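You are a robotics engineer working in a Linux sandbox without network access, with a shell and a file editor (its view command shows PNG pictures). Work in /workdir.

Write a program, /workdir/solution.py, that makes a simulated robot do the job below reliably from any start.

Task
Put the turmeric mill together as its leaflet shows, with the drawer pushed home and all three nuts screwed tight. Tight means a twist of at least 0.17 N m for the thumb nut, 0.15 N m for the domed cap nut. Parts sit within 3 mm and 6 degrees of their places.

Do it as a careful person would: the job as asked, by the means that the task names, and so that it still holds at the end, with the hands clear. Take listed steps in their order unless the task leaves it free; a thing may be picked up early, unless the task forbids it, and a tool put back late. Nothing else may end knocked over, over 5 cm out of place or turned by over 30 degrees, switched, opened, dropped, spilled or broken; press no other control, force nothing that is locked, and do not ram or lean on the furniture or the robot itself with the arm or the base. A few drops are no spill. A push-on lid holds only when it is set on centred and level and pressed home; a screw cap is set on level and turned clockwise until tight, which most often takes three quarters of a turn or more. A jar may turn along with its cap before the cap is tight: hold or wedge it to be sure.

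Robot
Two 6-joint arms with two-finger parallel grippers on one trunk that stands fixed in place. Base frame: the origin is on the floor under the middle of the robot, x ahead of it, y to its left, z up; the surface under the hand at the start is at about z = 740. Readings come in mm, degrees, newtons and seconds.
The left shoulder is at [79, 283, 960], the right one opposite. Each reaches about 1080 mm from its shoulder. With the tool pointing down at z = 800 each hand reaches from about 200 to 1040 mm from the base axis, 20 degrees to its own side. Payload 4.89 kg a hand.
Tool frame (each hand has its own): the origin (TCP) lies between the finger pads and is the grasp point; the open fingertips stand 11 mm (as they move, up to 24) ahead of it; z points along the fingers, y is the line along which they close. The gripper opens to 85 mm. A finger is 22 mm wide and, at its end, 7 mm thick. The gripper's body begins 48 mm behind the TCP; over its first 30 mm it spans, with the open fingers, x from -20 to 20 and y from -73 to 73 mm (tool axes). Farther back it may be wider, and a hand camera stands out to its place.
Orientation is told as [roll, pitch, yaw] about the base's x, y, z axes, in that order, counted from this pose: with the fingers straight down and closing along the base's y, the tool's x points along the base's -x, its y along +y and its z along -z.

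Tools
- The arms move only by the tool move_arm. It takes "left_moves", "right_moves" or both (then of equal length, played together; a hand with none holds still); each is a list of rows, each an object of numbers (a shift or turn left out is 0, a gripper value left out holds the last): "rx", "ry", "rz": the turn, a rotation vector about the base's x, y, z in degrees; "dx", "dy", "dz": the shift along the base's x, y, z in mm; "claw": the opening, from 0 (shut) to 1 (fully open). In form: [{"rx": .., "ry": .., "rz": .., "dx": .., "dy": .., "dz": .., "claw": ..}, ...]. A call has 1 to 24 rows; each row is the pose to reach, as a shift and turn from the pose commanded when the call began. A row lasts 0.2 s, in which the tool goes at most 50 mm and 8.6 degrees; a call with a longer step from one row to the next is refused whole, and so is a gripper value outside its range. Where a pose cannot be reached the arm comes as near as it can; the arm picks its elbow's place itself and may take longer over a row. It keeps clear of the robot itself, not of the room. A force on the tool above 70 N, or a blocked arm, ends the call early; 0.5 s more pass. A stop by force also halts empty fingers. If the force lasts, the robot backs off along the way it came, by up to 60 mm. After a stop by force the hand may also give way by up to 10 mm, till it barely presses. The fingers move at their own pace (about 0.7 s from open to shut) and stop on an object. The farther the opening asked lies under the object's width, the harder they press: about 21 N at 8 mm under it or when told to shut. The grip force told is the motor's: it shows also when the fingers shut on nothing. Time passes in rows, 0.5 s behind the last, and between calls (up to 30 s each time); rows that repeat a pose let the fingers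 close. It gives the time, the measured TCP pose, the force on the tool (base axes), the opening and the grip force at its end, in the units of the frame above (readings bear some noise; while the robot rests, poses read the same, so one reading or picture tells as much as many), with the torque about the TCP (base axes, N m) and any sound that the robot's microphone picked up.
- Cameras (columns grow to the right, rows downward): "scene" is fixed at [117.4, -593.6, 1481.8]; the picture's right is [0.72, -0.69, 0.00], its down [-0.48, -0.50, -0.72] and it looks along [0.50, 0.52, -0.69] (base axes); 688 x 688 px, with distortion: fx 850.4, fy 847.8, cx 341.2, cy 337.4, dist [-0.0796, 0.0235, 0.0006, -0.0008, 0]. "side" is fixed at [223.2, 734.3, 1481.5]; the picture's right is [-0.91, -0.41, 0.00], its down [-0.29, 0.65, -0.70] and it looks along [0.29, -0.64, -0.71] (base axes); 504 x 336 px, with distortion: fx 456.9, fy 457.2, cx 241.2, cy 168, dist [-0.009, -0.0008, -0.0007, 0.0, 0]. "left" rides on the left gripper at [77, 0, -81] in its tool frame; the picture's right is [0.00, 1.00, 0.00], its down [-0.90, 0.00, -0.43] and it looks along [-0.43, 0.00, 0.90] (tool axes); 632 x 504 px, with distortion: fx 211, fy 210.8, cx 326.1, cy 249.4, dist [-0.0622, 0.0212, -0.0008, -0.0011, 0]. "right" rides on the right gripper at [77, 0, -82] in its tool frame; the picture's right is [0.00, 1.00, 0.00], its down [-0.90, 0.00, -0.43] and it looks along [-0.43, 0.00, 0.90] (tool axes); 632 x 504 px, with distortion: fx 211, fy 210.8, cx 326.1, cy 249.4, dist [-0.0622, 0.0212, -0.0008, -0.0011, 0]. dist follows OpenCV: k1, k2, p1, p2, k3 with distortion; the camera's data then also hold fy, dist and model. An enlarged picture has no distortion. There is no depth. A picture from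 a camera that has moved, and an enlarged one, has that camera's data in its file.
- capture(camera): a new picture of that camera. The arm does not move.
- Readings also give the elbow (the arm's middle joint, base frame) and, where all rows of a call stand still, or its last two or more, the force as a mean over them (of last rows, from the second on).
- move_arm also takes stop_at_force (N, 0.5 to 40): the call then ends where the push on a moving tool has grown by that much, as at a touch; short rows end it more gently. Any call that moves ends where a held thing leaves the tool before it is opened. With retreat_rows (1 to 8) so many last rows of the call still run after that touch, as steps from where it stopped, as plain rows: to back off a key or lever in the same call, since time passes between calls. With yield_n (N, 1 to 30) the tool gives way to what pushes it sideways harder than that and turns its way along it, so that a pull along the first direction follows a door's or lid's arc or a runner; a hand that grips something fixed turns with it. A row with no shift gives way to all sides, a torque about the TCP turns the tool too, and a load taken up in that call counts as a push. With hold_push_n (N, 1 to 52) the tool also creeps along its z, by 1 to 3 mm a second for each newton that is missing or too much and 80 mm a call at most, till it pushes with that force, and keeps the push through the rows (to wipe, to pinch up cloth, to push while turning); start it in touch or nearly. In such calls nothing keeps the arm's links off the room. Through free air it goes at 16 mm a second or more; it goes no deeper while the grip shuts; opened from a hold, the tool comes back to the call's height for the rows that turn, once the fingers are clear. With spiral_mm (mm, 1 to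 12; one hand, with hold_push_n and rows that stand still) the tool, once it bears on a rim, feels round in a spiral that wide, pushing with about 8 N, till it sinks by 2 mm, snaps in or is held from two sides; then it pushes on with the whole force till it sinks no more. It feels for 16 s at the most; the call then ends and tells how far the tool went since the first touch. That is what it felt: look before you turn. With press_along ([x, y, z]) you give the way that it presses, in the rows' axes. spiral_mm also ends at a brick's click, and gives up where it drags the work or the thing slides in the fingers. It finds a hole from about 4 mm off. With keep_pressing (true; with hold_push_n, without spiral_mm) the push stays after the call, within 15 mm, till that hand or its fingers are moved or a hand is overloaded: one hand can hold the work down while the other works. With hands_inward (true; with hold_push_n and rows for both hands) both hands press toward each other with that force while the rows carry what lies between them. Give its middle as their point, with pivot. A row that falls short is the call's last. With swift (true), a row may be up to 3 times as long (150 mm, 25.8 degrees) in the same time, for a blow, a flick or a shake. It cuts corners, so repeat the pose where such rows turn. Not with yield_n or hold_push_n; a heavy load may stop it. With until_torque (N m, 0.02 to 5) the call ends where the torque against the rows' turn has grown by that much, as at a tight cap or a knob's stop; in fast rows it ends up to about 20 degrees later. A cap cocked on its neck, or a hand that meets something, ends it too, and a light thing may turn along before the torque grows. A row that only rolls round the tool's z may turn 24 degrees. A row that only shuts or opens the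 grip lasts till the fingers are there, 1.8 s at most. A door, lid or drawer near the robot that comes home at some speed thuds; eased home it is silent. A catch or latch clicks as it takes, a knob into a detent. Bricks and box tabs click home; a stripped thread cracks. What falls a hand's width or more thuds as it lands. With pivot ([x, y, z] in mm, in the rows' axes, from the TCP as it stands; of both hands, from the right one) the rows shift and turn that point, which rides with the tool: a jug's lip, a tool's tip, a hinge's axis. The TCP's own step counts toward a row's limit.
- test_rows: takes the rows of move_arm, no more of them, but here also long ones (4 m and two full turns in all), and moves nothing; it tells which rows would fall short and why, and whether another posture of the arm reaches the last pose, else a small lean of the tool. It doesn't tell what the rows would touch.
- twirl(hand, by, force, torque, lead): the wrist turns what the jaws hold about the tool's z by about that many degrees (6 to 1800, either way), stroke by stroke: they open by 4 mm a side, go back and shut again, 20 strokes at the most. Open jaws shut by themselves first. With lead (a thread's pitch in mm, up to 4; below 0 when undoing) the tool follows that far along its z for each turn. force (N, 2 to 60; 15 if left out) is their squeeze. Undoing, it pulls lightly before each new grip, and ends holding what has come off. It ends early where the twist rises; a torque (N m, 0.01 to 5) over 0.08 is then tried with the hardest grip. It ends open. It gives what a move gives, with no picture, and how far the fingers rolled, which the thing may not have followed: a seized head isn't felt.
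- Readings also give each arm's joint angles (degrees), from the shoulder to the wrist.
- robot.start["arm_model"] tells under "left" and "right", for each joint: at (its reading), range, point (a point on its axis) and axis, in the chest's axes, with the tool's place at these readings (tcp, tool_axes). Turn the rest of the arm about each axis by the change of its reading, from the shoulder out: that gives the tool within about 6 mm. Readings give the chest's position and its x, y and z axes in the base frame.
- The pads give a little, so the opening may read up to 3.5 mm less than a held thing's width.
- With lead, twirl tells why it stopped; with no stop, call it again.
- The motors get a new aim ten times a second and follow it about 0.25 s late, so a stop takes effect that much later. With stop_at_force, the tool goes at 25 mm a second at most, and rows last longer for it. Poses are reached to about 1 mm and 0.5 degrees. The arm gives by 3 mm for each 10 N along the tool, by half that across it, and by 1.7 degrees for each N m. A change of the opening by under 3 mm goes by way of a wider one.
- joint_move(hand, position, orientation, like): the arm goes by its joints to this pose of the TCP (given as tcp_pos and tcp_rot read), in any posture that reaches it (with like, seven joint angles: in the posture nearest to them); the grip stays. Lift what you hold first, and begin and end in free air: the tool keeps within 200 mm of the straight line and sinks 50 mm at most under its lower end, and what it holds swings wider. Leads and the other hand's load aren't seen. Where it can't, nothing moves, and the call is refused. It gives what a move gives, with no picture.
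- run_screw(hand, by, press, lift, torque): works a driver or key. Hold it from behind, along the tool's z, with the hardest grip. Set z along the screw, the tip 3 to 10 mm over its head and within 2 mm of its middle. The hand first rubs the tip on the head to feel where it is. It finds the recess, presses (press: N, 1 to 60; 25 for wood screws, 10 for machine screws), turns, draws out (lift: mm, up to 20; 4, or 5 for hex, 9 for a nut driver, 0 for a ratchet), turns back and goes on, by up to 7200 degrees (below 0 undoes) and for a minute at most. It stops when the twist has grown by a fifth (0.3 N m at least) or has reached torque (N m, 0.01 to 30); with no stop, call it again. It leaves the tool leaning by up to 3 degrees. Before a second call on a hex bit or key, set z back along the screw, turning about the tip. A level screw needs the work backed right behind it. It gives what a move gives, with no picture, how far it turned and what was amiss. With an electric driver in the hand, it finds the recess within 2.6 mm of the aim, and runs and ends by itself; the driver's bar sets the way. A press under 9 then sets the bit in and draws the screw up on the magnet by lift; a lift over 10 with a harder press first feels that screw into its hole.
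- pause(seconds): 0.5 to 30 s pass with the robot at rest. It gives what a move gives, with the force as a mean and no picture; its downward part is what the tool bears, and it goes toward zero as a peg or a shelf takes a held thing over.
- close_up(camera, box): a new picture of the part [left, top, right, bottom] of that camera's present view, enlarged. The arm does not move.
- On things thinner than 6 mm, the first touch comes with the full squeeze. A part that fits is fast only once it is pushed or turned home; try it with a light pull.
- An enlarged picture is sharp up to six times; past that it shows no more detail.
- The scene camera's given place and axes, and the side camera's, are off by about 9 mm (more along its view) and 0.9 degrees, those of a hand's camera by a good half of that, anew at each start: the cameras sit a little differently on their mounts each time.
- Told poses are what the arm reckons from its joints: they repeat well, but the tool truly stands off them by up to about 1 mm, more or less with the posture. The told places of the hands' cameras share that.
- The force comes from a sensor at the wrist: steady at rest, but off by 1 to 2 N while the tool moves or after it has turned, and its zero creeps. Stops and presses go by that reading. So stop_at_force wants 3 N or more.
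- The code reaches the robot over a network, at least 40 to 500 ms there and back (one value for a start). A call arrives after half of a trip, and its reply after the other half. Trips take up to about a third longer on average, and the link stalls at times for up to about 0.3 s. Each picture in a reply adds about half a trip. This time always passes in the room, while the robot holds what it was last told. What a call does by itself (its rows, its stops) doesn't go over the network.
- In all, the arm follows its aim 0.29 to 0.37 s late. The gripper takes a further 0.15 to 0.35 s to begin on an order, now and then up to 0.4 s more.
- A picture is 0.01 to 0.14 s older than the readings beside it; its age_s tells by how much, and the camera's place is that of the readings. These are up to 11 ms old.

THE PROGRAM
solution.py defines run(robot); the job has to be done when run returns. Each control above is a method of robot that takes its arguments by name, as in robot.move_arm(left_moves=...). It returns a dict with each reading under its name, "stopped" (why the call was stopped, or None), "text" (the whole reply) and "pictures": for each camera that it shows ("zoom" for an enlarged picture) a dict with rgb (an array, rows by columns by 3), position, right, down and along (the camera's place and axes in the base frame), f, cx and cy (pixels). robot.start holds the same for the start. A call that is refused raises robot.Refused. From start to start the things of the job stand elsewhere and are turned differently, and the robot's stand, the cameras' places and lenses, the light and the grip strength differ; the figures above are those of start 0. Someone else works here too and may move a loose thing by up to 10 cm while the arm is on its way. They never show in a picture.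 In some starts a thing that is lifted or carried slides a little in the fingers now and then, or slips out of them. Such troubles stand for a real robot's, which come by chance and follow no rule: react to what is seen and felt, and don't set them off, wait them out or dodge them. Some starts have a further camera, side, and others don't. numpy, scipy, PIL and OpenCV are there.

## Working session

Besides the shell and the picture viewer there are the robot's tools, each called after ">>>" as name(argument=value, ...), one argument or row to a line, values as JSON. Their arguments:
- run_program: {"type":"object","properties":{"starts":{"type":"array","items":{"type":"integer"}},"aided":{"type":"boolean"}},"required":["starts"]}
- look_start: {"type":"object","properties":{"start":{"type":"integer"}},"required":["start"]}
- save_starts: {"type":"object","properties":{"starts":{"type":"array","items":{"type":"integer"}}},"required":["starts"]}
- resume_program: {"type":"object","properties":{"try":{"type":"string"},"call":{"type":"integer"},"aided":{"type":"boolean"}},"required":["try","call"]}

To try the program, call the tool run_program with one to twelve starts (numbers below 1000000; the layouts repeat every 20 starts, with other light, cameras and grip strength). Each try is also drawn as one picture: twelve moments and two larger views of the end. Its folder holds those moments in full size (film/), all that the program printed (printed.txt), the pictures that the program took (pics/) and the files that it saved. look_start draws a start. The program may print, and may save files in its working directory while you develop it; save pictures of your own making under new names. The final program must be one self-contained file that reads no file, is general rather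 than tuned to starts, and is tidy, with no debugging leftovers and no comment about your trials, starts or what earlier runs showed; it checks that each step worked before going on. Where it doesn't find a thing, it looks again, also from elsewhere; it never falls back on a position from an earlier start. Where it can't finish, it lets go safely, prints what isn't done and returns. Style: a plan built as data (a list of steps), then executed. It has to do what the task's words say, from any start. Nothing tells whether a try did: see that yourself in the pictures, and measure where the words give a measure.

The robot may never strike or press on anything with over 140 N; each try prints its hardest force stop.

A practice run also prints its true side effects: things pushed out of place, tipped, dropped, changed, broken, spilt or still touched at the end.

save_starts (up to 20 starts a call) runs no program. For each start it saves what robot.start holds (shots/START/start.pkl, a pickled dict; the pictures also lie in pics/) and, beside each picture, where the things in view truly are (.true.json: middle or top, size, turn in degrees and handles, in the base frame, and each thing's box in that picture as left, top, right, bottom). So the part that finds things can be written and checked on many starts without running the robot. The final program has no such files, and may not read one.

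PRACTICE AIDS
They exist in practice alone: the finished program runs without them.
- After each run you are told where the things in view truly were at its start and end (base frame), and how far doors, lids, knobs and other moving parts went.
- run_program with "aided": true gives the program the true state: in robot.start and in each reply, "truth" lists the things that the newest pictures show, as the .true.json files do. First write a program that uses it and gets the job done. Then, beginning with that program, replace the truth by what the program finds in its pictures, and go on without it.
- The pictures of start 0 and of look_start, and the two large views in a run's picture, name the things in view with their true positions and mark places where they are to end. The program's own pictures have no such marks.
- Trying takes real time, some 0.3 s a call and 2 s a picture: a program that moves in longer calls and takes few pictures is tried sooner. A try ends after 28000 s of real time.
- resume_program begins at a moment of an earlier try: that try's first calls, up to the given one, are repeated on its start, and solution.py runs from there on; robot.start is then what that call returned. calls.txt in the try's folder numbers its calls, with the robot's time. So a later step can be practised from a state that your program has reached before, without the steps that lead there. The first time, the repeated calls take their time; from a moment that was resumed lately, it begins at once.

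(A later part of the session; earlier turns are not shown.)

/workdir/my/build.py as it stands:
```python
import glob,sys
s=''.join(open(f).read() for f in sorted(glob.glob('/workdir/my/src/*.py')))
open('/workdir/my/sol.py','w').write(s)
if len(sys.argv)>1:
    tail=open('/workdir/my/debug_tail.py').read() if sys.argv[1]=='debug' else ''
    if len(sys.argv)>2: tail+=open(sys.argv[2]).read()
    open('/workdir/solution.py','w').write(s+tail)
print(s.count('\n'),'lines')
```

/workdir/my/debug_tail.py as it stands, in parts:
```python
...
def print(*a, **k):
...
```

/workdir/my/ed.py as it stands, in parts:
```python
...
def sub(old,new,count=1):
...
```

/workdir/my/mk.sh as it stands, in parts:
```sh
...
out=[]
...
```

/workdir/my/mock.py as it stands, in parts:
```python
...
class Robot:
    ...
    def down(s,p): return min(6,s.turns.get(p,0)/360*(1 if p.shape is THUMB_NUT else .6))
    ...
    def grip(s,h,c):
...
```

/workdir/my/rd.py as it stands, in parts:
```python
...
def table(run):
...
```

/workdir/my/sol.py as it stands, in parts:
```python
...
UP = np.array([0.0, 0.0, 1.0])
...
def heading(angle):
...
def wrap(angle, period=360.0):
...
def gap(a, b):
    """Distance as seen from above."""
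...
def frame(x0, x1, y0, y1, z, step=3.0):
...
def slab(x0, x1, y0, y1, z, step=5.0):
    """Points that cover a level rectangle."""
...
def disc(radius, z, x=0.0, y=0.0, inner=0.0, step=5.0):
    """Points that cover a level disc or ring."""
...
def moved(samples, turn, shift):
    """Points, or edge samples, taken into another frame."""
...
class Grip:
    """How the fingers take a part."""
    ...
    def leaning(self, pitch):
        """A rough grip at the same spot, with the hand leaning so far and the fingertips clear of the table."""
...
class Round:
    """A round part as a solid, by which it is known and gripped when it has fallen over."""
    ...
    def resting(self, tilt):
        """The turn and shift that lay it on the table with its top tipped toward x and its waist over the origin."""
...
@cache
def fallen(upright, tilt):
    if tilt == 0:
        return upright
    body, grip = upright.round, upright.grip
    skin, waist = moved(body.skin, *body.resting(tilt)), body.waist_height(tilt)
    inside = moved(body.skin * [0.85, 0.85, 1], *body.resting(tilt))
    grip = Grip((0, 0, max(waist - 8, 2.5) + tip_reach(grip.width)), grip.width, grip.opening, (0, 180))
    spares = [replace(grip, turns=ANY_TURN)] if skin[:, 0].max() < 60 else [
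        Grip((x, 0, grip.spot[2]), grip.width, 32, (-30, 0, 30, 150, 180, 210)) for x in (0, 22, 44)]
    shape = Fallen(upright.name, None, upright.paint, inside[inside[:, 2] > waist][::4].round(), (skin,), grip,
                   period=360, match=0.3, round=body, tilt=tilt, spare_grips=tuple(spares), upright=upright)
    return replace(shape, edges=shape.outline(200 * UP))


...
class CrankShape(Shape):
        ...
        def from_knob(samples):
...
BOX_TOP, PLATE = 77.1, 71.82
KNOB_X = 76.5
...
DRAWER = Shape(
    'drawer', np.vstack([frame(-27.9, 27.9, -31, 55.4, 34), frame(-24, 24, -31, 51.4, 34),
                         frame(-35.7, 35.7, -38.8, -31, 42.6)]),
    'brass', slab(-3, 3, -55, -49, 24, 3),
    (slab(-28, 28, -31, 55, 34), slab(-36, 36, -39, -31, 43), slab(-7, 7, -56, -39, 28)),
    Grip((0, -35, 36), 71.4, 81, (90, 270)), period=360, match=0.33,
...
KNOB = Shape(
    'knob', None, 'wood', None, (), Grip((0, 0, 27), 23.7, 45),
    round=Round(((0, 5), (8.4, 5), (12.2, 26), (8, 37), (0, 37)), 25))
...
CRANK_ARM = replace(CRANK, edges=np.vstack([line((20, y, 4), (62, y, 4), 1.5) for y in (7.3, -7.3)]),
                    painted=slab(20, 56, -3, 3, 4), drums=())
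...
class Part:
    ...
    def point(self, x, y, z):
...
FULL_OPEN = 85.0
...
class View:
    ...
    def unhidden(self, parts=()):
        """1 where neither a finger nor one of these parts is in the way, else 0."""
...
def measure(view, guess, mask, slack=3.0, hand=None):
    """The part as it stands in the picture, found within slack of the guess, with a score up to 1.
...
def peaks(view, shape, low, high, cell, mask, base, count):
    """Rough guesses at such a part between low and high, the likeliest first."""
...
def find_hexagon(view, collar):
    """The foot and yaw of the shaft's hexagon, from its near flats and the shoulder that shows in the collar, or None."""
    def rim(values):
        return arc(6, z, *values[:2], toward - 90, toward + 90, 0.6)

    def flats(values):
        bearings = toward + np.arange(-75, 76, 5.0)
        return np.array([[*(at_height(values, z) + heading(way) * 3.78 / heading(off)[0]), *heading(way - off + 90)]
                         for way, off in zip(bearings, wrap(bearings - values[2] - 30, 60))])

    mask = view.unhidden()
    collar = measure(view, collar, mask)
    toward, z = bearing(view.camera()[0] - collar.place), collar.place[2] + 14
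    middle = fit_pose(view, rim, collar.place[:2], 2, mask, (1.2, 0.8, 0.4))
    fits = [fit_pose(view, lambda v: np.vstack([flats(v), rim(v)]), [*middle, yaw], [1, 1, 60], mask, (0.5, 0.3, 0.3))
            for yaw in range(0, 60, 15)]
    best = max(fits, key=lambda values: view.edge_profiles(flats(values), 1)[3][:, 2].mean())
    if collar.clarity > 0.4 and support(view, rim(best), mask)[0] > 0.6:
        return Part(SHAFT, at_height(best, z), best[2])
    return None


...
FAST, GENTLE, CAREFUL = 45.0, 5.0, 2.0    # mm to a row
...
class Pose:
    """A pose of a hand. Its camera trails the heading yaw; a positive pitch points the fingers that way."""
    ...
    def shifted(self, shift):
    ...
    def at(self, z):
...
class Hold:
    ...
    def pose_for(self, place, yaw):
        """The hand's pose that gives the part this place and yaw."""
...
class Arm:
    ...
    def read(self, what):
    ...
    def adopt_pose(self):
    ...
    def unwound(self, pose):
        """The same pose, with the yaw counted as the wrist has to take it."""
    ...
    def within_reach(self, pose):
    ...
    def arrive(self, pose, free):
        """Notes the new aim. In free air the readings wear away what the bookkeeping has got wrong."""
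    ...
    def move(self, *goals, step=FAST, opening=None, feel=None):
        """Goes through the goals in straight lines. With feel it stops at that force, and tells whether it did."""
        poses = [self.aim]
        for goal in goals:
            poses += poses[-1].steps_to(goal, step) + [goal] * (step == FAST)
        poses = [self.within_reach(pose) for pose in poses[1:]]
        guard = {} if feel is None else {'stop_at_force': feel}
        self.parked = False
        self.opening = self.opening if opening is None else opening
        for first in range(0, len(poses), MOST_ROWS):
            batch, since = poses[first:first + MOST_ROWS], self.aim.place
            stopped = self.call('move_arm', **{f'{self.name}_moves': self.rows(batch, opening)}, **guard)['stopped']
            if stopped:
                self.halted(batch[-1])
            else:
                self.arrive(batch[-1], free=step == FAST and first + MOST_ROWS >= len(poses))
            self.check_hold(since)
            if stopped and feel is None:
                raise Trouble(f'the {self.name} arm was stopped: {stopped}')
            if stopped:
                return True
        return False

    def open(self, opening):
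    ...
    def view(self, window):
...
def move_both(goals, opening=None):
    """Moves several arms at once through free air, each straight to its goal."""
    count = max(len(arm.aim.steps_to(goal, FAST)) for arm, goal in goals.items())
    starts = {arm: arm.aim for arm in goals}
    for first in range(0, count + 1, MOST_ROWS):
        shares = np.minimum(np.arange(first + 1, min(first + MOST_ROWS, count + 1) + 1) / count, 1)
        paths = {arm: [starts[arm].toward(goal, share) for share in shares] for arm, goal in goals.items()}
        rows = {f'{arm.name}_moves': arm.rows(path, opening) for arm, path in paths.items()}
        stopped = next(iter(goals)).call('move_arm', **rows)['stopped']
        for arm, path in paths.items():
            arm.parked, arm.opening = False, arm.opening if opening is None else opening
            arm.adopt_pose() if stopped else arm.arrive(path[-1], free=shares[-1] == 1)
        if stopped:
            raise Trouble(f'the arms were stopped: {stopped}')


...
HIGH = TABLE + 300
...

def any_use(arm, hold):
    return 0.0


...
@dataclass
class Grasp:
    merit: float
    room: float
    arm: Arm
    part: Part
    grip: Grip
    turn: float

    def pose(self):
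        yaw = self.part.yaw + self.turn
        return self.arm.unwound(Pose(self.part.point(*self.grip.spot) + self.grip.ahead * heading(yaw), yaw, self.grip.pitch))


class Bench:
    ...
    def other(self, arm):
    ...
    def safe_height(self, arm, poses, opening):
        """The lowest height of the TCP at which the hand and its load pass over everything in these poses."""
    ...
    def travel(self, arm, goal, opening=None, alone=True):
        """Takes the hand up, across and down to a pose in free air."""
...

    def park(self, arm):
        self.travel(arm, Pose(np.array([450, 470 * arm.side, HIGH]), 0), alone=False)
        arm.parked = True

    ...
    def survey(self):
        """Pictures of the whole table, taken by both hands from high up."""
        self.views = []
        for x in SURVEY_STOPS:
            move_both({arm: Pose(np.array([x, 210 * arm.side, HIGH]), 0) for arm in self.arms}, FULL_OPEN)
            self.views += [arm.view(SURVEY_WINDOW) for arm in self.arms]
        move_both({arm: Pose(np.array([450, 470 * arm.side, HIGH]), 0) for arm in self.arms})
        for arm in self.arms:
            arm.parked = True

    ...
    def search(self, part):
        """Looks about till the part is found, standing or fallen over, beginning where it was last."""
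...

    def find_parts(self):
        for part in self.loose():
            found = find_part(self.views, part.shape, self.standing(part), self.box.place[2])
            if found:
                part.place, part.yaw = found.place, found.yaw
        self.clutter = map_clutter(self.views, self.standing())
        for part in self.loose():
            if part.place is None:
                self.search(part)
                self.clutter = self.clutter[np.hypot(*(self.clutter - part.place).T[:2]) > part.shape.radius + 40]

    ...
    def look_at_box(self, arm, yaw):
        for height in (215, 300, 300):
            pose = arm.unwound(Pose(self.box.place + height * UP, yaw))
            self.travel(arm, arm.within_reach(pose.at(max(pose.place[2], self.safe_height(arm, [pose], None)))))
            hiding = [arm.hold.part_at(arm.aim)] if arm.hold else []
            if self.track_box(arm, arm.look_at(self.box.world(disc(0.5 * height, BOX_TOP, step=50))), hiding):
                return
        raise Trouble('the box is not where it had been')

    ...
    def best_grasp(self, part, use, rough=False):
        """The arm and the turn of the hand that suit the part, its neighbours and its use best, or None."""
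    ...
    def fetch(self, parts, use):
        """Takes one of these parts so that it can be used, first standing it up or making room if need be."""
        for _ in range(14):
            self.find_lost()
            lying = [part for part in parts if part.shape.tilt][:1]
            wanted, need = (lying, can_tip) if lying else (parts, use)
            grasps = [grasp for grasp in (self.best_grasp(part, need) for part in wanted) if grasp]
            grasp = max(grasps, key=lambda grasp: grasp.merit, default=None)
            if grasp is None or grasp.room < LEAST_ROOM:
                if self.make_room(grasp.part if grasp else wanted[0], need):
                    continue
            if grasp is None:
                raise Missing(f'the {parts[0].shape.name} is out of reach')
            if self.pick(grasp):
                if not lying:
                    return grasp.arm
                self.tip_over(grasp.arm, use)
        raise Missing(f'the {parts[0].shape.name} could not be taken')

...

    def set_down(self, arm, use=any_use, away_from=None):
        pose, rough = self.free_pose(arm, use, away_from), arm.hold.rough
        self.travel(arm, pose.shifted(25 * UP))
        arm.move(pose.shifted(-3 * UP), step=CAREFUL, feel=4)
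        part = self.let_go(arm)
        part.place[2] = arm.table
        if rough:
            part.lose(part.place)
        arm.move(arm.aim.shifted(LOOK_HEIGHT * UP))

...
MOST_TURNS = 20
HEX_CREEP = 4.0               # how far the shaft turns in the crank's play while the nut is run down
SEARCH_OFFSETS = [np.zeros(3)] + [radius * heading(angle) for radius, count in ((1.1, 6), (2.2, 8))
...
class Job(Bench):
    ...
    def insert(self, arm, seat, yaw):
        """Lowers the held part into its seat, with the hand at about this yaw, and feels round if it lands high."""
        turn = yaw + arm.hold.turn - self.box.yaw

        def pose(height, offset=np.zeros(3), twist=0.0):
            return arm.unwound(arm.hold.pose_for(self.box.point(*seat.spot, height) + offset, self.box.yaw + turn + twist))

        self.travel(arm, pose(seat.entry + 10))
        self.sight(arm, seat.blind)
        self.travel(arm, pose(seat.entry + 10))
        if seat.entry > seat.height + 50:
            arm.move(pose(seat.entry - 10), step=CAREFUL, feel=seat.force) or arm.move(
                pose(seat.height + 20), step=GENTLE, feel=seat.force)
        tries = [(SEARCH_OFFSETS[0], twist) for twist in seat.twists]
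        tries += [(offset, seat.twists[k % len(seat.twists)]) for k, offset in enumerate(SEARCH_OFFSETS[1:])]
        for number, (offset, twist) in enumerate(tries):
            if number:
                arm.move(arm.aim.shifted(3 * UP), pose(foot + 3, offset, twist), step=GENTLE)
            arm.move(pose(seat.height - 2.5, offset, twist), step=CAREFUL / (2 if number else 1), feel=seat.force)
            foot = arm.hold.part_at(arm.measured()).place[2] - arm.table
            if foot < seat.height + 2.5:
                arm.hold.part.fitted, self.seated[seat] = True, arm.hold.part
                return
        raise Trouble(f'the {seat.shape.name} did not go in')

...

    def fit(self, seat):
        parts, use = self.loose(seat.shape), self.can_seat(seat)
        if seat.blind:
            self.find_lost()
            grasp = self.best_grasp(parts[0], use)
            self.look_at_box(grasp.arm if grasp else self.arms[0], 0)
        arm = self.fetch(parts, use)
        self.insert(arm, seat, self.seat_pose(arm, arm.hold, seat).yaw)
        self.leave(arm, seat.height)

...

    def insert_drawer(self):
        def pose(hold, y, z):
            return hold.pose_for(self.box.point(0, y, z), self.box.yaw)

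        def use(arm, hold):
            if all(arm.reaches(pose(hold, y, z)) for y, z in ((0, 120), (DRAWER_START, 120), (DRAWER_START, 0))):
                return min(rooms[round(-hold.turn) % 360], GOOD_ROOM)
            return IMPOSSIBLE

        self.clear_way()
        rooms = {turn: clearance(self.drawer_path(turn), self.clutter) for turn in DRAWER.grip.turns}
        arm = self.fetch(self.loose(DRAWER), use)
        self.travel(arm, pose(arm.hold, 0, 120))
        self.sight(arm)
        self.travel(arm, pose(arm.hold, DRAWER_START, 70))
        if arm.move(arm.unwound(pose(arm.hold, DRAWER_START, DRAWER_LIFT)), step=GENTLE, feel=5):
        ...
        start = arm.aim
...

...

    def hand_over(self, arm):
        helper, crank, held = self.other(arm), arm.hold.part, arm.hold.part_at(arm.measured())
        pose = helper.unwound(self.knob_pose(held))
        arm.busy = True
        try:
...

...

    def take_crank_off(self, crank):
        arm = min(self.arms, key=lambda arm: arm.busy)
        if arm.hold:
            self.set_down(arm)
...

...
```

```bash
cd /workdir/my; for s in 0 8 12; do echo == $s; sed -n '/### set the hopper/,$p' ../runs/027_start$s/log.txt | grep -v 'close_up\|ALL' | grep 'find_resting\|measure hopper\|held\|shut\|STOP' | sed 's/, /,/g' | cut -c1-140 | head -11; done
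```

```text
== 0
    find_resting view 42 hopper -> tilt 81 hopper [540.8,-198.2,740.4] yaw 219.5 score 0.84 ERR [-15.2,-14.2,61.4] yaw -80.5 tilt 81
    measure hopper [541.5,-197.2,740.4] yaw 219.5 score 0.80 ERR [-14.5,-13.2,61.4] yaw -80.5 tilt 81 moved [0.7,1.0,0.0] -0.0
49 139.7 r shut<pick<fetch<fit 1  [545.5,-194.1,779.8] [0.0,-26.9,39.3] F [-0.2,-0.4,0.7] T [0.02,-0.02,0.03] w 79.6 21.1  
      held ERR [0.2,0.0,0.3] yaw -0.4 tilt 1
51 149.7 r move<set_down<tip_over<fetch 14 {'stop_at_force': 4} [549.9,-217.9,781.0] [0.2,54.0,129.6] F [-0.1,0.0,-2.2] T [0.02,0.01,0.03] w
      held ERR [-0.3,-0.7,0.1] yaw -0.4 tilt 0
    find_resting view 55 hopper -> tilt 0.0 hopper [550.5,-217.7,740.4] yaw 40.1 score 0.99 ERR [0.5,-0.7,0.4] yaw 0.1 tilt 0
    measure hopper [550.4,-218.5,740.4] yaw 40.0 score 0.97 ERR [0.4,-1.5,0.4] yaw -0.0 tilt 0 moved [-0.1,-0.8,0.0] -0.1
60 184.4 r shut<pick<fetch<fit 1  [550.2,-218.2,789.6] [-0.1,29.9,169.9] F [-0.2,0.3,1.3] T [-0.03,0.13,0.02] w 79.6 20.5  
      held ERR [1.0,-0.8,1.5] yaw 0.3 tilt 0
    measure hopper [569.1,-17.2,936.5] yaw -52.0 score 0.85 ERR [0.1,-0.2,0.5] yaw -0.0 tilt 0 moved [0.1,0.6,0.0] -0.6
== 8
    find_resting view 41 hopper -> tilt 81 hopper [660.2,-161.9,740.9] yaw 225.1 score 0.79 ERR [-13.8,-13.9,59.9] yaw -77.9 tilt 81
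    measure hopper [660.3,-161.3,740.9] yaw 225.4 score 0.80 ERR [-13.7,-13.3,59.9] yaw -77.6 tilt 81 moved [0.1,0.6,0.0] 0.3
48 123.8 r shut<pick<fetch<fit 1  [664.3,-158.1,780.2] [0.3,-27.0,45.4] F [-0.6,0.7,0.1] T [-0.09,-0.06,-0.05] w 78.4 42.4  
      held ERR [-0.8,0.3,0.9] yaw 10.8 tilt 0
50 133.1 r move<set_down<tip_over<fetch 14 {'stop_at_force': 4} [649.8,-184.8,780.9] [0.5,54.3,135.9] F [0.8,0.2,0.5] T [-0.07,0.09,-0.05] w
      held ERR [-0.1,1.1,0.4] yaw 10.9 tilt 0
    find_resting view 54 hopper -> tilt 0.0 hopper [650.4,-184.8,740.9] yaw 34.8 score 0.98 ERR [0.4,1.2,0.9] yaw -0.2 tilt 0
    measure hopper [650.4,-185.3,740.9] yaw 34.9 score 0.97 ERR [0.4,0.7,0.9] yaw -0.1 tilt 0 moved [0.0,-0.5,0.0] 0.1
59 166.5 r shut<pick<fetch<fit 1  [650.5,-185.2,790.0] [0.0,29.9,84.7] F [-0.3,-0.5,1.6] T [0.08,0.14,-0.05] w 79.5 42.2  
      held ERR [-0.3,0.8,1.7] yaw -0.6 tilt 0
    measure hopper [653.6,14.8,936.7] yaw -44.2 score 0.73 ERR [-0.4,0.8,1.7] yaw -0.2 tilt 0 moved [-0.1,0.0,0.0] 0.3
== 12
    find_resting view 41 hopper -> tilt 81 hopper [626.5,-239.6,740.0] yaw 223.9 score 0.89 ERR [-14.5,-14.6,57.0] yaw -74.1 tilt 81
    measure hopper [627.3,-238.4,740.0] yaw 223.8 score 0.79 ERR [-13.7,-13.4,57.0] yaw -74.2 tilt 81 moved [0.8,1.2,0.0] -0.1
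48 121.0 r shut<pick<fetch<fit 1  [631.4,-235.1,778.8] [-0.2,-27.0,44.0] F [0.1,-0.5,0.0] T [0.06,-0.02,0.03] w 79.2 21.0  
      held ERR [-0.0,0.6,0.7] yaw 16.0 tilt 0
50 129.8 r move<set_down<tip_over<fetch 14 {'stop_at_force': 4} [611.2,-242.4,781.7] [0.1,54.0,133.9] F [-0.4,-0.1,-2.7] T [-0.05,-0.11,0.06
      held ERR [-0.1,-0.1,1.3] yaw 11.9 tilt 0
    find_resting view 54 hopper -> tilt 0.0 hopper [609.8,-240.8,740.0] yaw 32.6 score 0.98 ERR [-0.2,0.2,0.0] yaw 0.6 tilt 0
    measure hopper [609.8,-241.4,740.0] yaw 32.6 score 0.96 ERR [-0.2,-0.4,0.0] yaw 0.6 tilt 0 moved [-0.0,-0.6,0.0] 0.0
59 162.1 r shut<pick<fetch<fit 1  [609.7,-241.4,788.8] [0.0,29.9,162.4] F [-1.1,0.6,1.2] T [0.09,-0.07,0.04] w 79.6 20.7  
      held ERR [-0.5,-0.1,0.2] yaw 0.1 tilt 0
    measure hopper [630.5,-41.6,936.2] yaw -44.9 score 0.84 ERR [-0.5,0.4,0.2] yaw 0.1 tilt 0 moved [-0.0,0.5,0.0] 0.1
```

```bash
cd /workdir/my; cat > hexlog.py <<'EOF'
import sys,re,glob
def w(a): return (a+30)%60-30
for d in sorted(glob.glob('/workdir/runs/%s_start*'%sys.argv[1])):
    out=[];hexs='';step='';last=None
    for l in open(d+'/log.txt'):
        if l.startswith('###'):
            step=l[4:18]
            if 'cap' in step or 'point' in step: out.append('|')
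        m=re.search(r'find_hexagon .*\], np.float64\(([\d.]+)\)\) true ([\d.]+)',l)
        if m: hexs=f'{w(float(m[1])-float(m[2])):+.0f}'
        m=re.search(r'T shaft (\S+) z\d+ t\d+ \| crank (\S+) z(\d+) t(\d+)',l)
        if m and float(m[3])>880:
            v=f'{w(float(m[1])-float(m[2])):.0f}'
            if v!=last: out.append(v)
            last=v
    print(d[-2:],'hexerr',hexs,' '.join(out)[:230])
EOF
python3 hexlog.py 024
```

```text
64 hexerr -1 4 | 2 1 0 -1 -2 -1 -2 | -1
65 hexerr +1 3 | 2 -1 -2 -4 -5 -6 -5 -6 -5 -6 |
66 hexerr -0 5 4 5 | -3 -4 -3 -4 -3 | -4 -3 -4
67 hexerr +2 2 | -1 -2 -3 -4 -5 |
68 hexerr -0 4 | 3 2 1 0 -1 -6 -7 -8 | -7
69 hexerr  
70 hexerr +0 4 | 3 2 1 2 1 | 0
71 hexerr +1 4 | -1 -3 -4 -5 -4 -6 -5 -6 |
72 hexerr +0 4 | 3 2 1 2 1 |
73 hexerr -0 4 | 3 2 1 0 -1 -2 | -1
76 hexerr +1 3 | 2 1 0 -1 0 -1 0 -1 |
79 hexerr +0 4 | 3 2 1 0 -1 |
```

```bash
cd /workdir/my; for r in 019 020 022 023; do echo $r; python3 hexlog.py $r | cut -c1-110; done; grep -c 'crank did not go in' ../runs/0{17,19,20,22,23,24}_start*/log.txt | grep -v ':0'
```

```text
019
20 hexerr  -9 | -5 -6 6 -22 -29 -2 -8 29 10 -11 -28 27 28 29 28 29 28 -30 29 12 11 -9 -28 -21 -22 -14 -13 18 -
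22 hexerr  
25 hexerr  10 | -15 -16 -15 -16 -14 -15 -14 -20 | -21
26 hexerr  20 19 | -2 16 -9 27 -6 29 26 -11 12 -29 15 18 -13 -27 -25 -19 -29 -30 -29 | -30
27 hexerr  5 | 15 22 -24 -6 12 1 -25 19 24 -24 28 -3 7 15 23 11 25 -26 -11 11 -21 10 -22 18 -28 27 17 -19 -14 
28 hexerr  -4 -5 | 27 22 -5 -10 -28 -30 -29 26 8 -26 -16 18 -6 28 -27 -5 -25 11 -12 -13 28 29 11 10 9 -3 -2 -3
32 hexerr  -22 -23 | 13 12 -3 -2 -3 -23 -24 -28 -29 -30 -29 29 -26 -28 -29 -30 -26 -22 -25 -30 29 3 2 -28 -10 
34 hexerr  -22 | -28 -2 29 0 1 -27 11 -16 20 -29 1 2 -17 6 -29 6 -27 10 -25 0 -11 -12 26 -4 -5 27 15 28 -8 19 
35 hexerr  22 23 22 | 13 19 -25 11 -4 -6 6 -19 5 23 -25 15 -14 13 17 15 -2 -12 15 12 -6 7 19 4 24 23 12 -12 -1
36 hexerr  17 | 29 28 -28 -20 15 1 21 -20 6 -22 -14 -18 1 10 26 -22 -8 24 23 16 11 7 -28 -18 -17 -21 -2 -3 -2 
38 hexerr  14 | -9 -15 10 16 23 8 16 26 2 28 -10 3 -18 -20 -5 14 -26 26 -26 -27 24 5 19 -6 -7 13 -18 -23 27 29
39 hexerr  -28 -27 | -8 21 -18 -6 18 -22 -18 -16 -11 4 23 18 8 21 -18 1 29 -24 -25 17 -6 -19 -10 -11 -29 12 -2
020
22 hexerr  -2 | -25 -2 -3 -1 -6 -30 22 -18 -4 23 -7 0 -26 -25 -30 -29 -30 | -29
40 hexerr  -12 | 9 22 25 -19 3 -26 -29 -17 -11 16 -8 8 16 17 -27 -26 -1 19 -2 -24 -30 -28 -15 -20 -10 9 10 12 
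41 hexerr  -19 | 29 -21 -20 -19 7 11 14 -28 0 -2 -6 4 17 27 -19 11 20 -14 -1 -2 -1 3 15 -15 -28 -25 -7 21 -3 2
42 hexerr  -1 | 21 26 25 -2 19 -30 -6 6 5 0 15 29 -17 -6 12 -30 -21 11 26 -10 -26 23 -30 -25 22 1 5 -6 -18 6 7
43 hexerr  -29 | -30 -14 3 17 -24 -3 -18 5 29 -12 6 -22 6 -30 -11 9 -23 16 -5 -9 -6 -19 22 21 -14 -29 -9 -18 -
44 hexerr  24 | 11 -24 28 -9 11 0 9 -12 -14 9 24 -22 -3 -1 -10 -1 13 28 23 -25 -28 -1 18 3 -2 16 -12 5 -23 -7 
45 hexerr  -26 -27 | 24 25 24 18 11 4 -4 -10 -16 -23 -28 27 20 13 6 -1 -8 -15 -21 -27 28 21 14 7 -1 -7 -13 -21
46 hexerr  17 | -25 -29 -16 14 -17 18 -28 -5 16 -18 10 29 -4 15 14 24 -28 -29 -17 -16 -23 -12 -4 5 -6 -30 -25 
47 hexerr  7 | 9 8 -5 15 -3 18 29 -28 28 29 -29 -30 -21 -19 -18 -22 -21 29 27 -23 -8 18 14 -29 -28 -29 |
48 hexerr  -6 -5 | 0 -8 -14 -21 -27 28 21 12 4 -4 -10 -15 -21 -26 28 22 14 6 -2 -7 -11 -14 -19 -21 -24 -29 -28
49 hexerr  22 | 24 23 -22 -23 5 11 -22 -21 -13 23 -19 5 -24 10 13 28 -30 -29 9 25 -9 19 -14 12 13 -22 -26 2 4 
50 hexerr  -24 | -20 -21 4 0 2 7 16 15 -23 -24 -12 -7 -29 -10 -7 -3 9 12 11 13 -15 -12 10 9 1 10 9 -11 -10 26 
022
48 hexerr +0 1 0 | -1 -2 -3 -4 -3 | -4 -3
023
51 hexerr -0 1 | -1 0 -1 -2 -3 -4 -3 -4 -3 | -4
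52 hexerr +1 -7 -6 -5 | -2 -3 -4 -5 -6 -5 -4 -5 -4 -5 |
53 hexerr +0 -1 | -2 -3 -4 -3 -2 -3 -4 |
54 hexerr +1 -1 | 0 -1 0 -1 0 -1 -2 -3 |
55 hexerr +0 0 | -1 -2 -3 |
56 hexerr  
57 hexerr +1 -1 | -2 -3 -4 -5 -6 -5 -6 |
58 hexerr +0 0 | -1 -2 -3 -2 -3 | -4 -3
59 hexerr -0 
60 hexerr +2 -1 -2 | -3 -4 -5 -6 -5 | -6
61 hexerr +0 0 | -2 -3 -4 -5 -6 -7 |
63 hexerr -0 1 |
```

```bash
cd /workdir/my; python3 - <<'EOF'
from ed import *
sub("HEX_CREEP = 4.0 ","HEX_CREEP = 6.0 ")
EOF
python3 build.py; awk 'length>120{print FILENAME":"FNR": "$0}' src/*.py; python3 - <<'EOF'
import ast,re,collections
s=open('/workdir/my/sol.py').read(); t=ast.parse(s)
words=collections.Counter(re.findall(r'[A-Za-z_]\w*',s))
defs=set()
for n in ast.walk(t):
    if isinstance(n,(ast.FunctionDef,ast.ClassDef)): defs.add(n.name)
    if isinstance(n,ast.Name) and isinstance(n.ctx,ast.Store): defs.add(n.id)
    if isinstance(n,ast.alias): defs.add(n.asname or n.name)
print('once:',[d for d in defs if words[d]<2])
for f in ast.walk(t):
    if isinstance(f,ast.FunctionDef):
        st={n.id for n in ast.walk(f) if isinstance(n,ast.Name) and isinstance(n.ctx,ast.Store)}|{a.arg for a in f.args.args}
        ld={n.id for n in ast.walk(f) if isinstance(n,ast.Name) and isinstance(n.ctx,ast.Load)}
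        u=st-ld-{'_','self','cls'}
        if u: print(f.name,u)
print('no doc:',[f.name for f in ast.walk(t) if isinstance(f,(ast.FunctionDef,ast.ClassDef)) and not ast.get_docstring(f) and f.end_lineno-f.lineno>7])
EOF
```

```text
2002 lines
src/20_shapes.py:100:         return tuple(grip.leaning(pitch) for grip in self.spare_grips or (self.grip,) for pitch in (0, 12, -12, 30, -30))
src/20_shapes.py:223:         flank, bulk = (moved(from_knob(points[:, :3]), *KNOB.round.resting(79)) for points in (flank, np.vstack(ridges)))
src/20_shapes.py:238:     (slab(-72, 72, -72, 72, BOX_TOP), frame(-75, 75, -75, 75, 12, 5)[:, :3], disc(3, 94, 56, 56), disc(3, 94, -56, -56)),
src/20_shapes.py:255:     round=Round(((0, 0), (14.6, 0), (6, 25), (6, 102.5), (5, 102.5), (5, 111), (2.9, 111), (2.9, 126), (0, 126)), 48, (95.3,)))
src/20_shapes.py:286:     spare_grips=(Grip((24, 0, 26.3), 14, 26, (0, 180)), Grip((48, 0, 26.3), 14, 26, (0, 180)), Grip((KNOB_X, 0, 38), 23.7, 40)))
src/30_vision.py:298:     """The foot and yaw of the shaft's hexagon, from its near flats and the shoulder that shows in the collar, or None."""
src/40_arm.py:40:         return gap(self.place, other.place) < 8 and abs(wrap(self.yaw - other.yaw, 180)) + abs(self.pitch - other.pitch) < 15
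src/50_bench.py:42:         return self.arm.unwound(Pose(self.part.point(*self.grip.spot) + self.grip.ahead * heading(yaw), yaw, self.grip.pitch))
src/50_bench.py:136:         options = [(arm, pose.at(max(pose.place[2], self.safe_height(arm, [pose], FULL_OPEN)))) for arm, pose in options]
src/50_bench.py:231:         box = measure(view, guess, view.unhidden([part for part in fitted if part.shape is not DRAWER] + list(hiding)), 4.0)
src/50_bench.py:338:         grasps = [grasp for grasp in (self.best_grasp(other, any_use, rough=True) for other in [part] + neighbours) if grasp]
src/50_bench.py:351:         spots = [np.array([x, self.box.place[1] + y, arm.table]) for x in range(330, 800, 20) for y in range(-340, 341, 20)]
src/60_job.py:78:             return arm.unwound(arm.hold.pose_for(self.box.point(*seat.spot, height) + offset, self.box.yaw + turn + twist))
src/60_job.py:289:         """Turns the shaft by its top till its hexagon about suits a crank that points to a side. Gives the angle left."""
src/60_job.py:366:         """Screws the cap nut on. If it has got beyond the one free hand, the crank comes off again to free the other."""
src/60_job.py:398:         poses = [arm.unwound(Pose(self.box.point(0, 0, 290), crank.yaw + turn)) for turn in (90, -90, 120, -120, 180, 0)]
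src/60_job.py:403:         guess = next(peaks(view, CRANK_ARM, crank.place[:2] - 2, crank.place[:2] + 2, 1.0, mask, crank.place[2], 1), crank)
once: []
sweep {'total'}
any_use {'arm', 'hold'}
can_tip {'arm'}
use {'hold'}
no doc: ['fallen', 'CrankShape', 'Grasp', '__init__', 'find_parts', 'set_down', 'fit', 'insert_drawer', 'hand_over', 'take_crank_off']
```

```bash
cd /workdir/my; cat > e4.py <<'EOF'
from ed import *
sub("""        return tuple(grip.leaning(pitch) for grip in self.spare_grips or (self.grip,) for pitch in (0, 12, -12, 30, -30))
""","""        grips = self.spare_grips or (self.grip,)
        return tuple(grip.leaning(pitch) for grip in grips for pitch in (0, 12, -12, 30, -30))
""")
sub("""        flank, bulk = (moved(from_knob(points[:, :3]), *KNOB.round.resting(79)) for points in (flank, np.vstack(ridges)))
""","""        flank, bulk = (moved(from_knob(points[:, :3]), *KNOB.round.resting(knob.tilt))
                       for points in (flank, np.vstack(ridges)))
""")
sub("""    (slab(-72, 72, -72, 72, BOX_TOP), frame(-75, 75, -75, 75, 12, 5)[:, :3], disc(3, 94, 56, 56), disc(3, 94, -56, -56)),
    period=90)
""","""    (slab(-72, 72, -72, 72, BOX_TOP), frame(-75, 75, -75, 75, 12, 5)[:, :3],
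     disc(3, 94, 56, 56), disc(3, 94, -56, -56)), period=90)
""")
sub("""    round=Round(((0, 0), (14.6, 0), (6, 25), (6, 102.5), (5, 102.5), (5, 111), (2.9, 111), (2.9, 126), (0, 126)), 48, (95.3,)))
""","""    round=Round(((0, 0), (14.6, 0), (6, 25), (6, 102.5), (5, 102.5), (5, 111), (2.9, 111), (2.9, 126), (0, 126)), 48,
                (95.3,)))
""")
sub("""    spare_grips=(Grip((24, 0, 26.3), 14, 26, (0, 180)), Grip((48, 0, 26.3), 14, 26, (0, 180)), Grip((KNOB_X, 0, 38), 23.7, 40)))
""","""    spare_grips=(*(Grip((x, 0, 26.3), 14, 26, (0, 180)) for x in (24, 48)), Grip((KNOB_X, 0, 38), 23.7, 40)))
""")
sub('''"""The foot and yaw of the shaft's hexagon, from its near flats and the shoulder that shows in the collar, or None."""''',
    '''"""The foot and yaw of the shaft's hexagon, from its near flats and its shoulder in the collar, or None."""''')
sub("""        return gap(self.place, other.place) < 8 and abs(wrap(self.yaw - other.yaw, 180)) + abs(self.pitch - other.pitch) < 15
""","""        angle = abs(wrap(self.yaw - other.yaw, 180)) + abs(self.pitch - other.pitch)
        return gap(self.place, other.place) < 8 and angle < 15
""")
sub("""        return self.arm.unwound(Pose(self.part.point(*self.grip.spot) + self.grip.ahead * heading(yaw), yaw, self.grip.pitch))
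""","""        place = self.part.point(*self.grip.spot) + self.grip.ahead * heading(yaw)
        return self.arm.unwound(Pose(place, yaw, self.grip.pitch))
""")
sub("""    def park(self, arm):
        self.travel(arm, Pose(np.array([450, 470 * arm.side, HIGH]), 0), alone=False)
""","""    def raised(self, arm, pose, opening=None):
        \"\"\"The pose, lifted if need be till the hand is clear of everything.\"\"\"
        return pose.at(max(pose.place[2], self.safe_height(arm, [pose], opening)))

    def park(self, arm):
        self.travel(arm, parking_pose(arm), alone=False)
""")
sub("""        move_both({arm: Pose(np.array([450, 470 * arm.side, HIGH]), 0) for arm in self.arms})
""","""        move_both({arm: parking_pose(arm) for arm in self.arms})
""")
sub("""def any_use(arm, hold):
""","""def parking_pose(arm):
    return Pose(np.array([450, 470 * arm.side, HIGH]), 0)


def any_use(arm, hold):
""")
sub("""[(arm, pose.at(max(pose.place[2], self.safe_height(arm, [pose], FULL_OPEN)))) for arm, pose in options]""",
    """[(arm, self.raised(arm, pose, FULL_OPEN)) for arm, pose in options]""")
sub("""arm.within_reach(pose.at(max(pose.place[2], self.safe_height(arm, [pose], None)))))""",
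    """arm.within_reach(self.raised(arm, pose)))""")
sub("""        box = measure(view, guess, view.unhidden([part for part in fitted if part.shape is not DRAWER] + list(hiding)), 4.0)
""","""        on_top = [part for part in fitted if part.shape is not DRAWER]
        box = measure(view, guess, view.unhidden([*on_top, *hiding]), 4.0)
""")
sub("""        grasps = [grasp for grasp in (self.best_grasp(other, any_use, rough=True) for other in [part] + neighbours) if grasp]
""","""        grasps = filter(None, (self.best_grasp(other, any_use, rough=True) for other in [part] + neighbours))
""")
sub("""            grasps = [grasp for grasp in (self.best_grasp(part, need) for part in wanted) if grasp]
""","""            grasps = filter(None, (self.best_grasp(part, need) for part in wanted))
""")
sub("""        spots = [np.array([x, self.box.place[1] + y, arm.table]) for x in range(330, 800, 20) for y in range(-340, 341, 20)]
""","""        spots = [np.array([x, self.box.place[1] + y, arm.table])
                 for x in range(330, 800, 20) for y in range(-340, 341, 20)]
""")
sub("""            return arm.unwound(arm.hold.pose_for(self.box.point(*seat.spot, height) + offset, self.box.yaw + turn + twist))
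""","""            place = self.box.point(*seat.spot, height) + offset
            return arm.unwound(arm.hold.pose_for(place, self.box.yaw + turn + twist))
""")
sub('''"""Turns the shaft by its top till its hexagon about suits a crank that points to a side. Gives the angle left."""''',
    '''"""Turns the shaft till its hexagon about suits a crank that points to a side. Gives the angle that is left."""''')
sub('''"""Screws the cap nut on. If it has got beyond the one free hand, the crank comes off again to free the other."""''',
    '''"""Screws the cap nut on. If the one free hand can't get it, the crank comes off again to free the other."""''')
sub("""        poses = [arm.unwound(Pose(self.box.point(0, 0, 290), crank.yaw + turn)) for turn in (90, -90, 120, -120, 180, 0)]
""","""        above = self.box.point(0, 0, 290)
        poses = [arm.unwound(Pose(above, crank.yaw + turn)) for turn in (90, -90, 120, -120, 180, 0)]
""")
sub("""        mask = view.unhidden()
        guess = next(peaks(view, CRANK_ARM, crank.place[:2] - 2, crank.place[:2] + 2, 1.0, mask, crank.place[2], 1), crank)
""","""        mask, hub = view.unhidden(), crank.place[:2]
        guess = next(peaks(view, CRANK_ARM, hub - 2, hub + 2, 1.0, mask, crank.place[2], 1), crank)
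""")
sub("""def fallen(upright, tilt):
""","""def fallen(upright, tilt):
    \"\"\"The shape that a round part has when it rests at this tilt.\"\"\"
""")
sub("""class Grasp:
""","""class Grasp:
    \"\"\"A way to take a part, with the room that it leaves round the hand.\"\"\"
""")
sub("""    def find_parts(self):
""","""    def find_parts(self):
        \"\"\"Finds each loose part in the pictures so far, or else in new ones, and notes what else is on the table.\"\"\"
""")
sub("""    def set_down(self, arm, use=any_use, away_from=None):
""","""    def set_down(self, arm, use=any_use, away_from=None):
        \"\"\"Stands the held part on a free spot.\"\"\"
""")
sub("""    def fit(self, seat):
""","""    def fit(self, seat):
        \"\"\"Fetches a part, lowers it into its seat and checks that it sits there.\"\"\"
""")
sub("""    def insert_drawer(self):
""","""    def insert_drawer(self):
        \"\"\"Carries the drawer by its front and slides it in as far as the fingers can follow.\"\"\"
""")
sub("""    def hand_over(self, arm):
""","""    def hand_over(self, arm):
        \"\"\"The other hand takes the crank's knob from the side, and then this one lets go.\"\"\"
""")
sub("""    def take_crank_off(self, crank):
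""","""    def take_crank_off(self, crank):
        \"\"\"The free hand takes the crank back from the one that holds its knob, and sets it down.\"\"\"
""")
sub("""        if seat.entry > seat.height + 50:
            arm.move(pose(seat.entry - 10), step=CAREFUL, feel=seat.force) or arm.move(
                pose(seat.height + 20), step=GENTLE, feel=seat.force)
""","""        if seat.entry > seat.height + 50 and not arm.move(pose(seat.entry - 10), step=CAREFUL, feel=seat.force):
            arm.move(pose(seat.height + 20), step=GENTLE, feel=seat.force)
""")
sub("""        for number, (offset, twist) in enumerate(tries):
            if number:
                arm.move(arm.aim.shifted(3 * UP), pose(foot + 3, offset, twist), step=GENTLE)
            arm.move(pose(seat.height - 2.5, offset, twist), step=CAREFUL / (2 if number else 1), feel=seat.force)
""","""        foot = None
        for offset, twist in tries:
            if foot is not None:
                arm.move(arm.aim.shifted(3 * UP), pose(foot + 3, offset, twist), step=GENTLE)
            step = CAREFUL if foot is None else CAREFUL / 2
            arm.move(pose(seat.height - 2.5, offset, twist), step=step, feel=seat.force)
""")
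sub("""            arm.adopt_pose() if stopped else arm.arrive(path[-1], free=shares[-1] == 1)
""","""            if stopped:
                arm.adopt_pose()
            else:
                arm.arrive(path[-1], free=shares[-1] == 1)
""")
EOF
python3 e4.py; python3 build.py; awk 'length>120{print FILENAME":"FNR": "$0}' src/*.py; bash mk.sh; python3 build.py debug
```

```text
2031 lines
2031 lines
```

```bash
cd /workdir/my; grep -c 'put together' m1.txt m2.txt; grep -h 'Could not\|Not done' m1.txt m2.txt | head; wc -l sol.py ../solution.py; grep -n '_lay\|_D\[.stop.\]=' ../solution.py | head -3; cp -r src src_run028
```

```text
m1.txt:10
m2.txt:10
  2031 sol.py
  2179 ../solution.py
  4210 total
```

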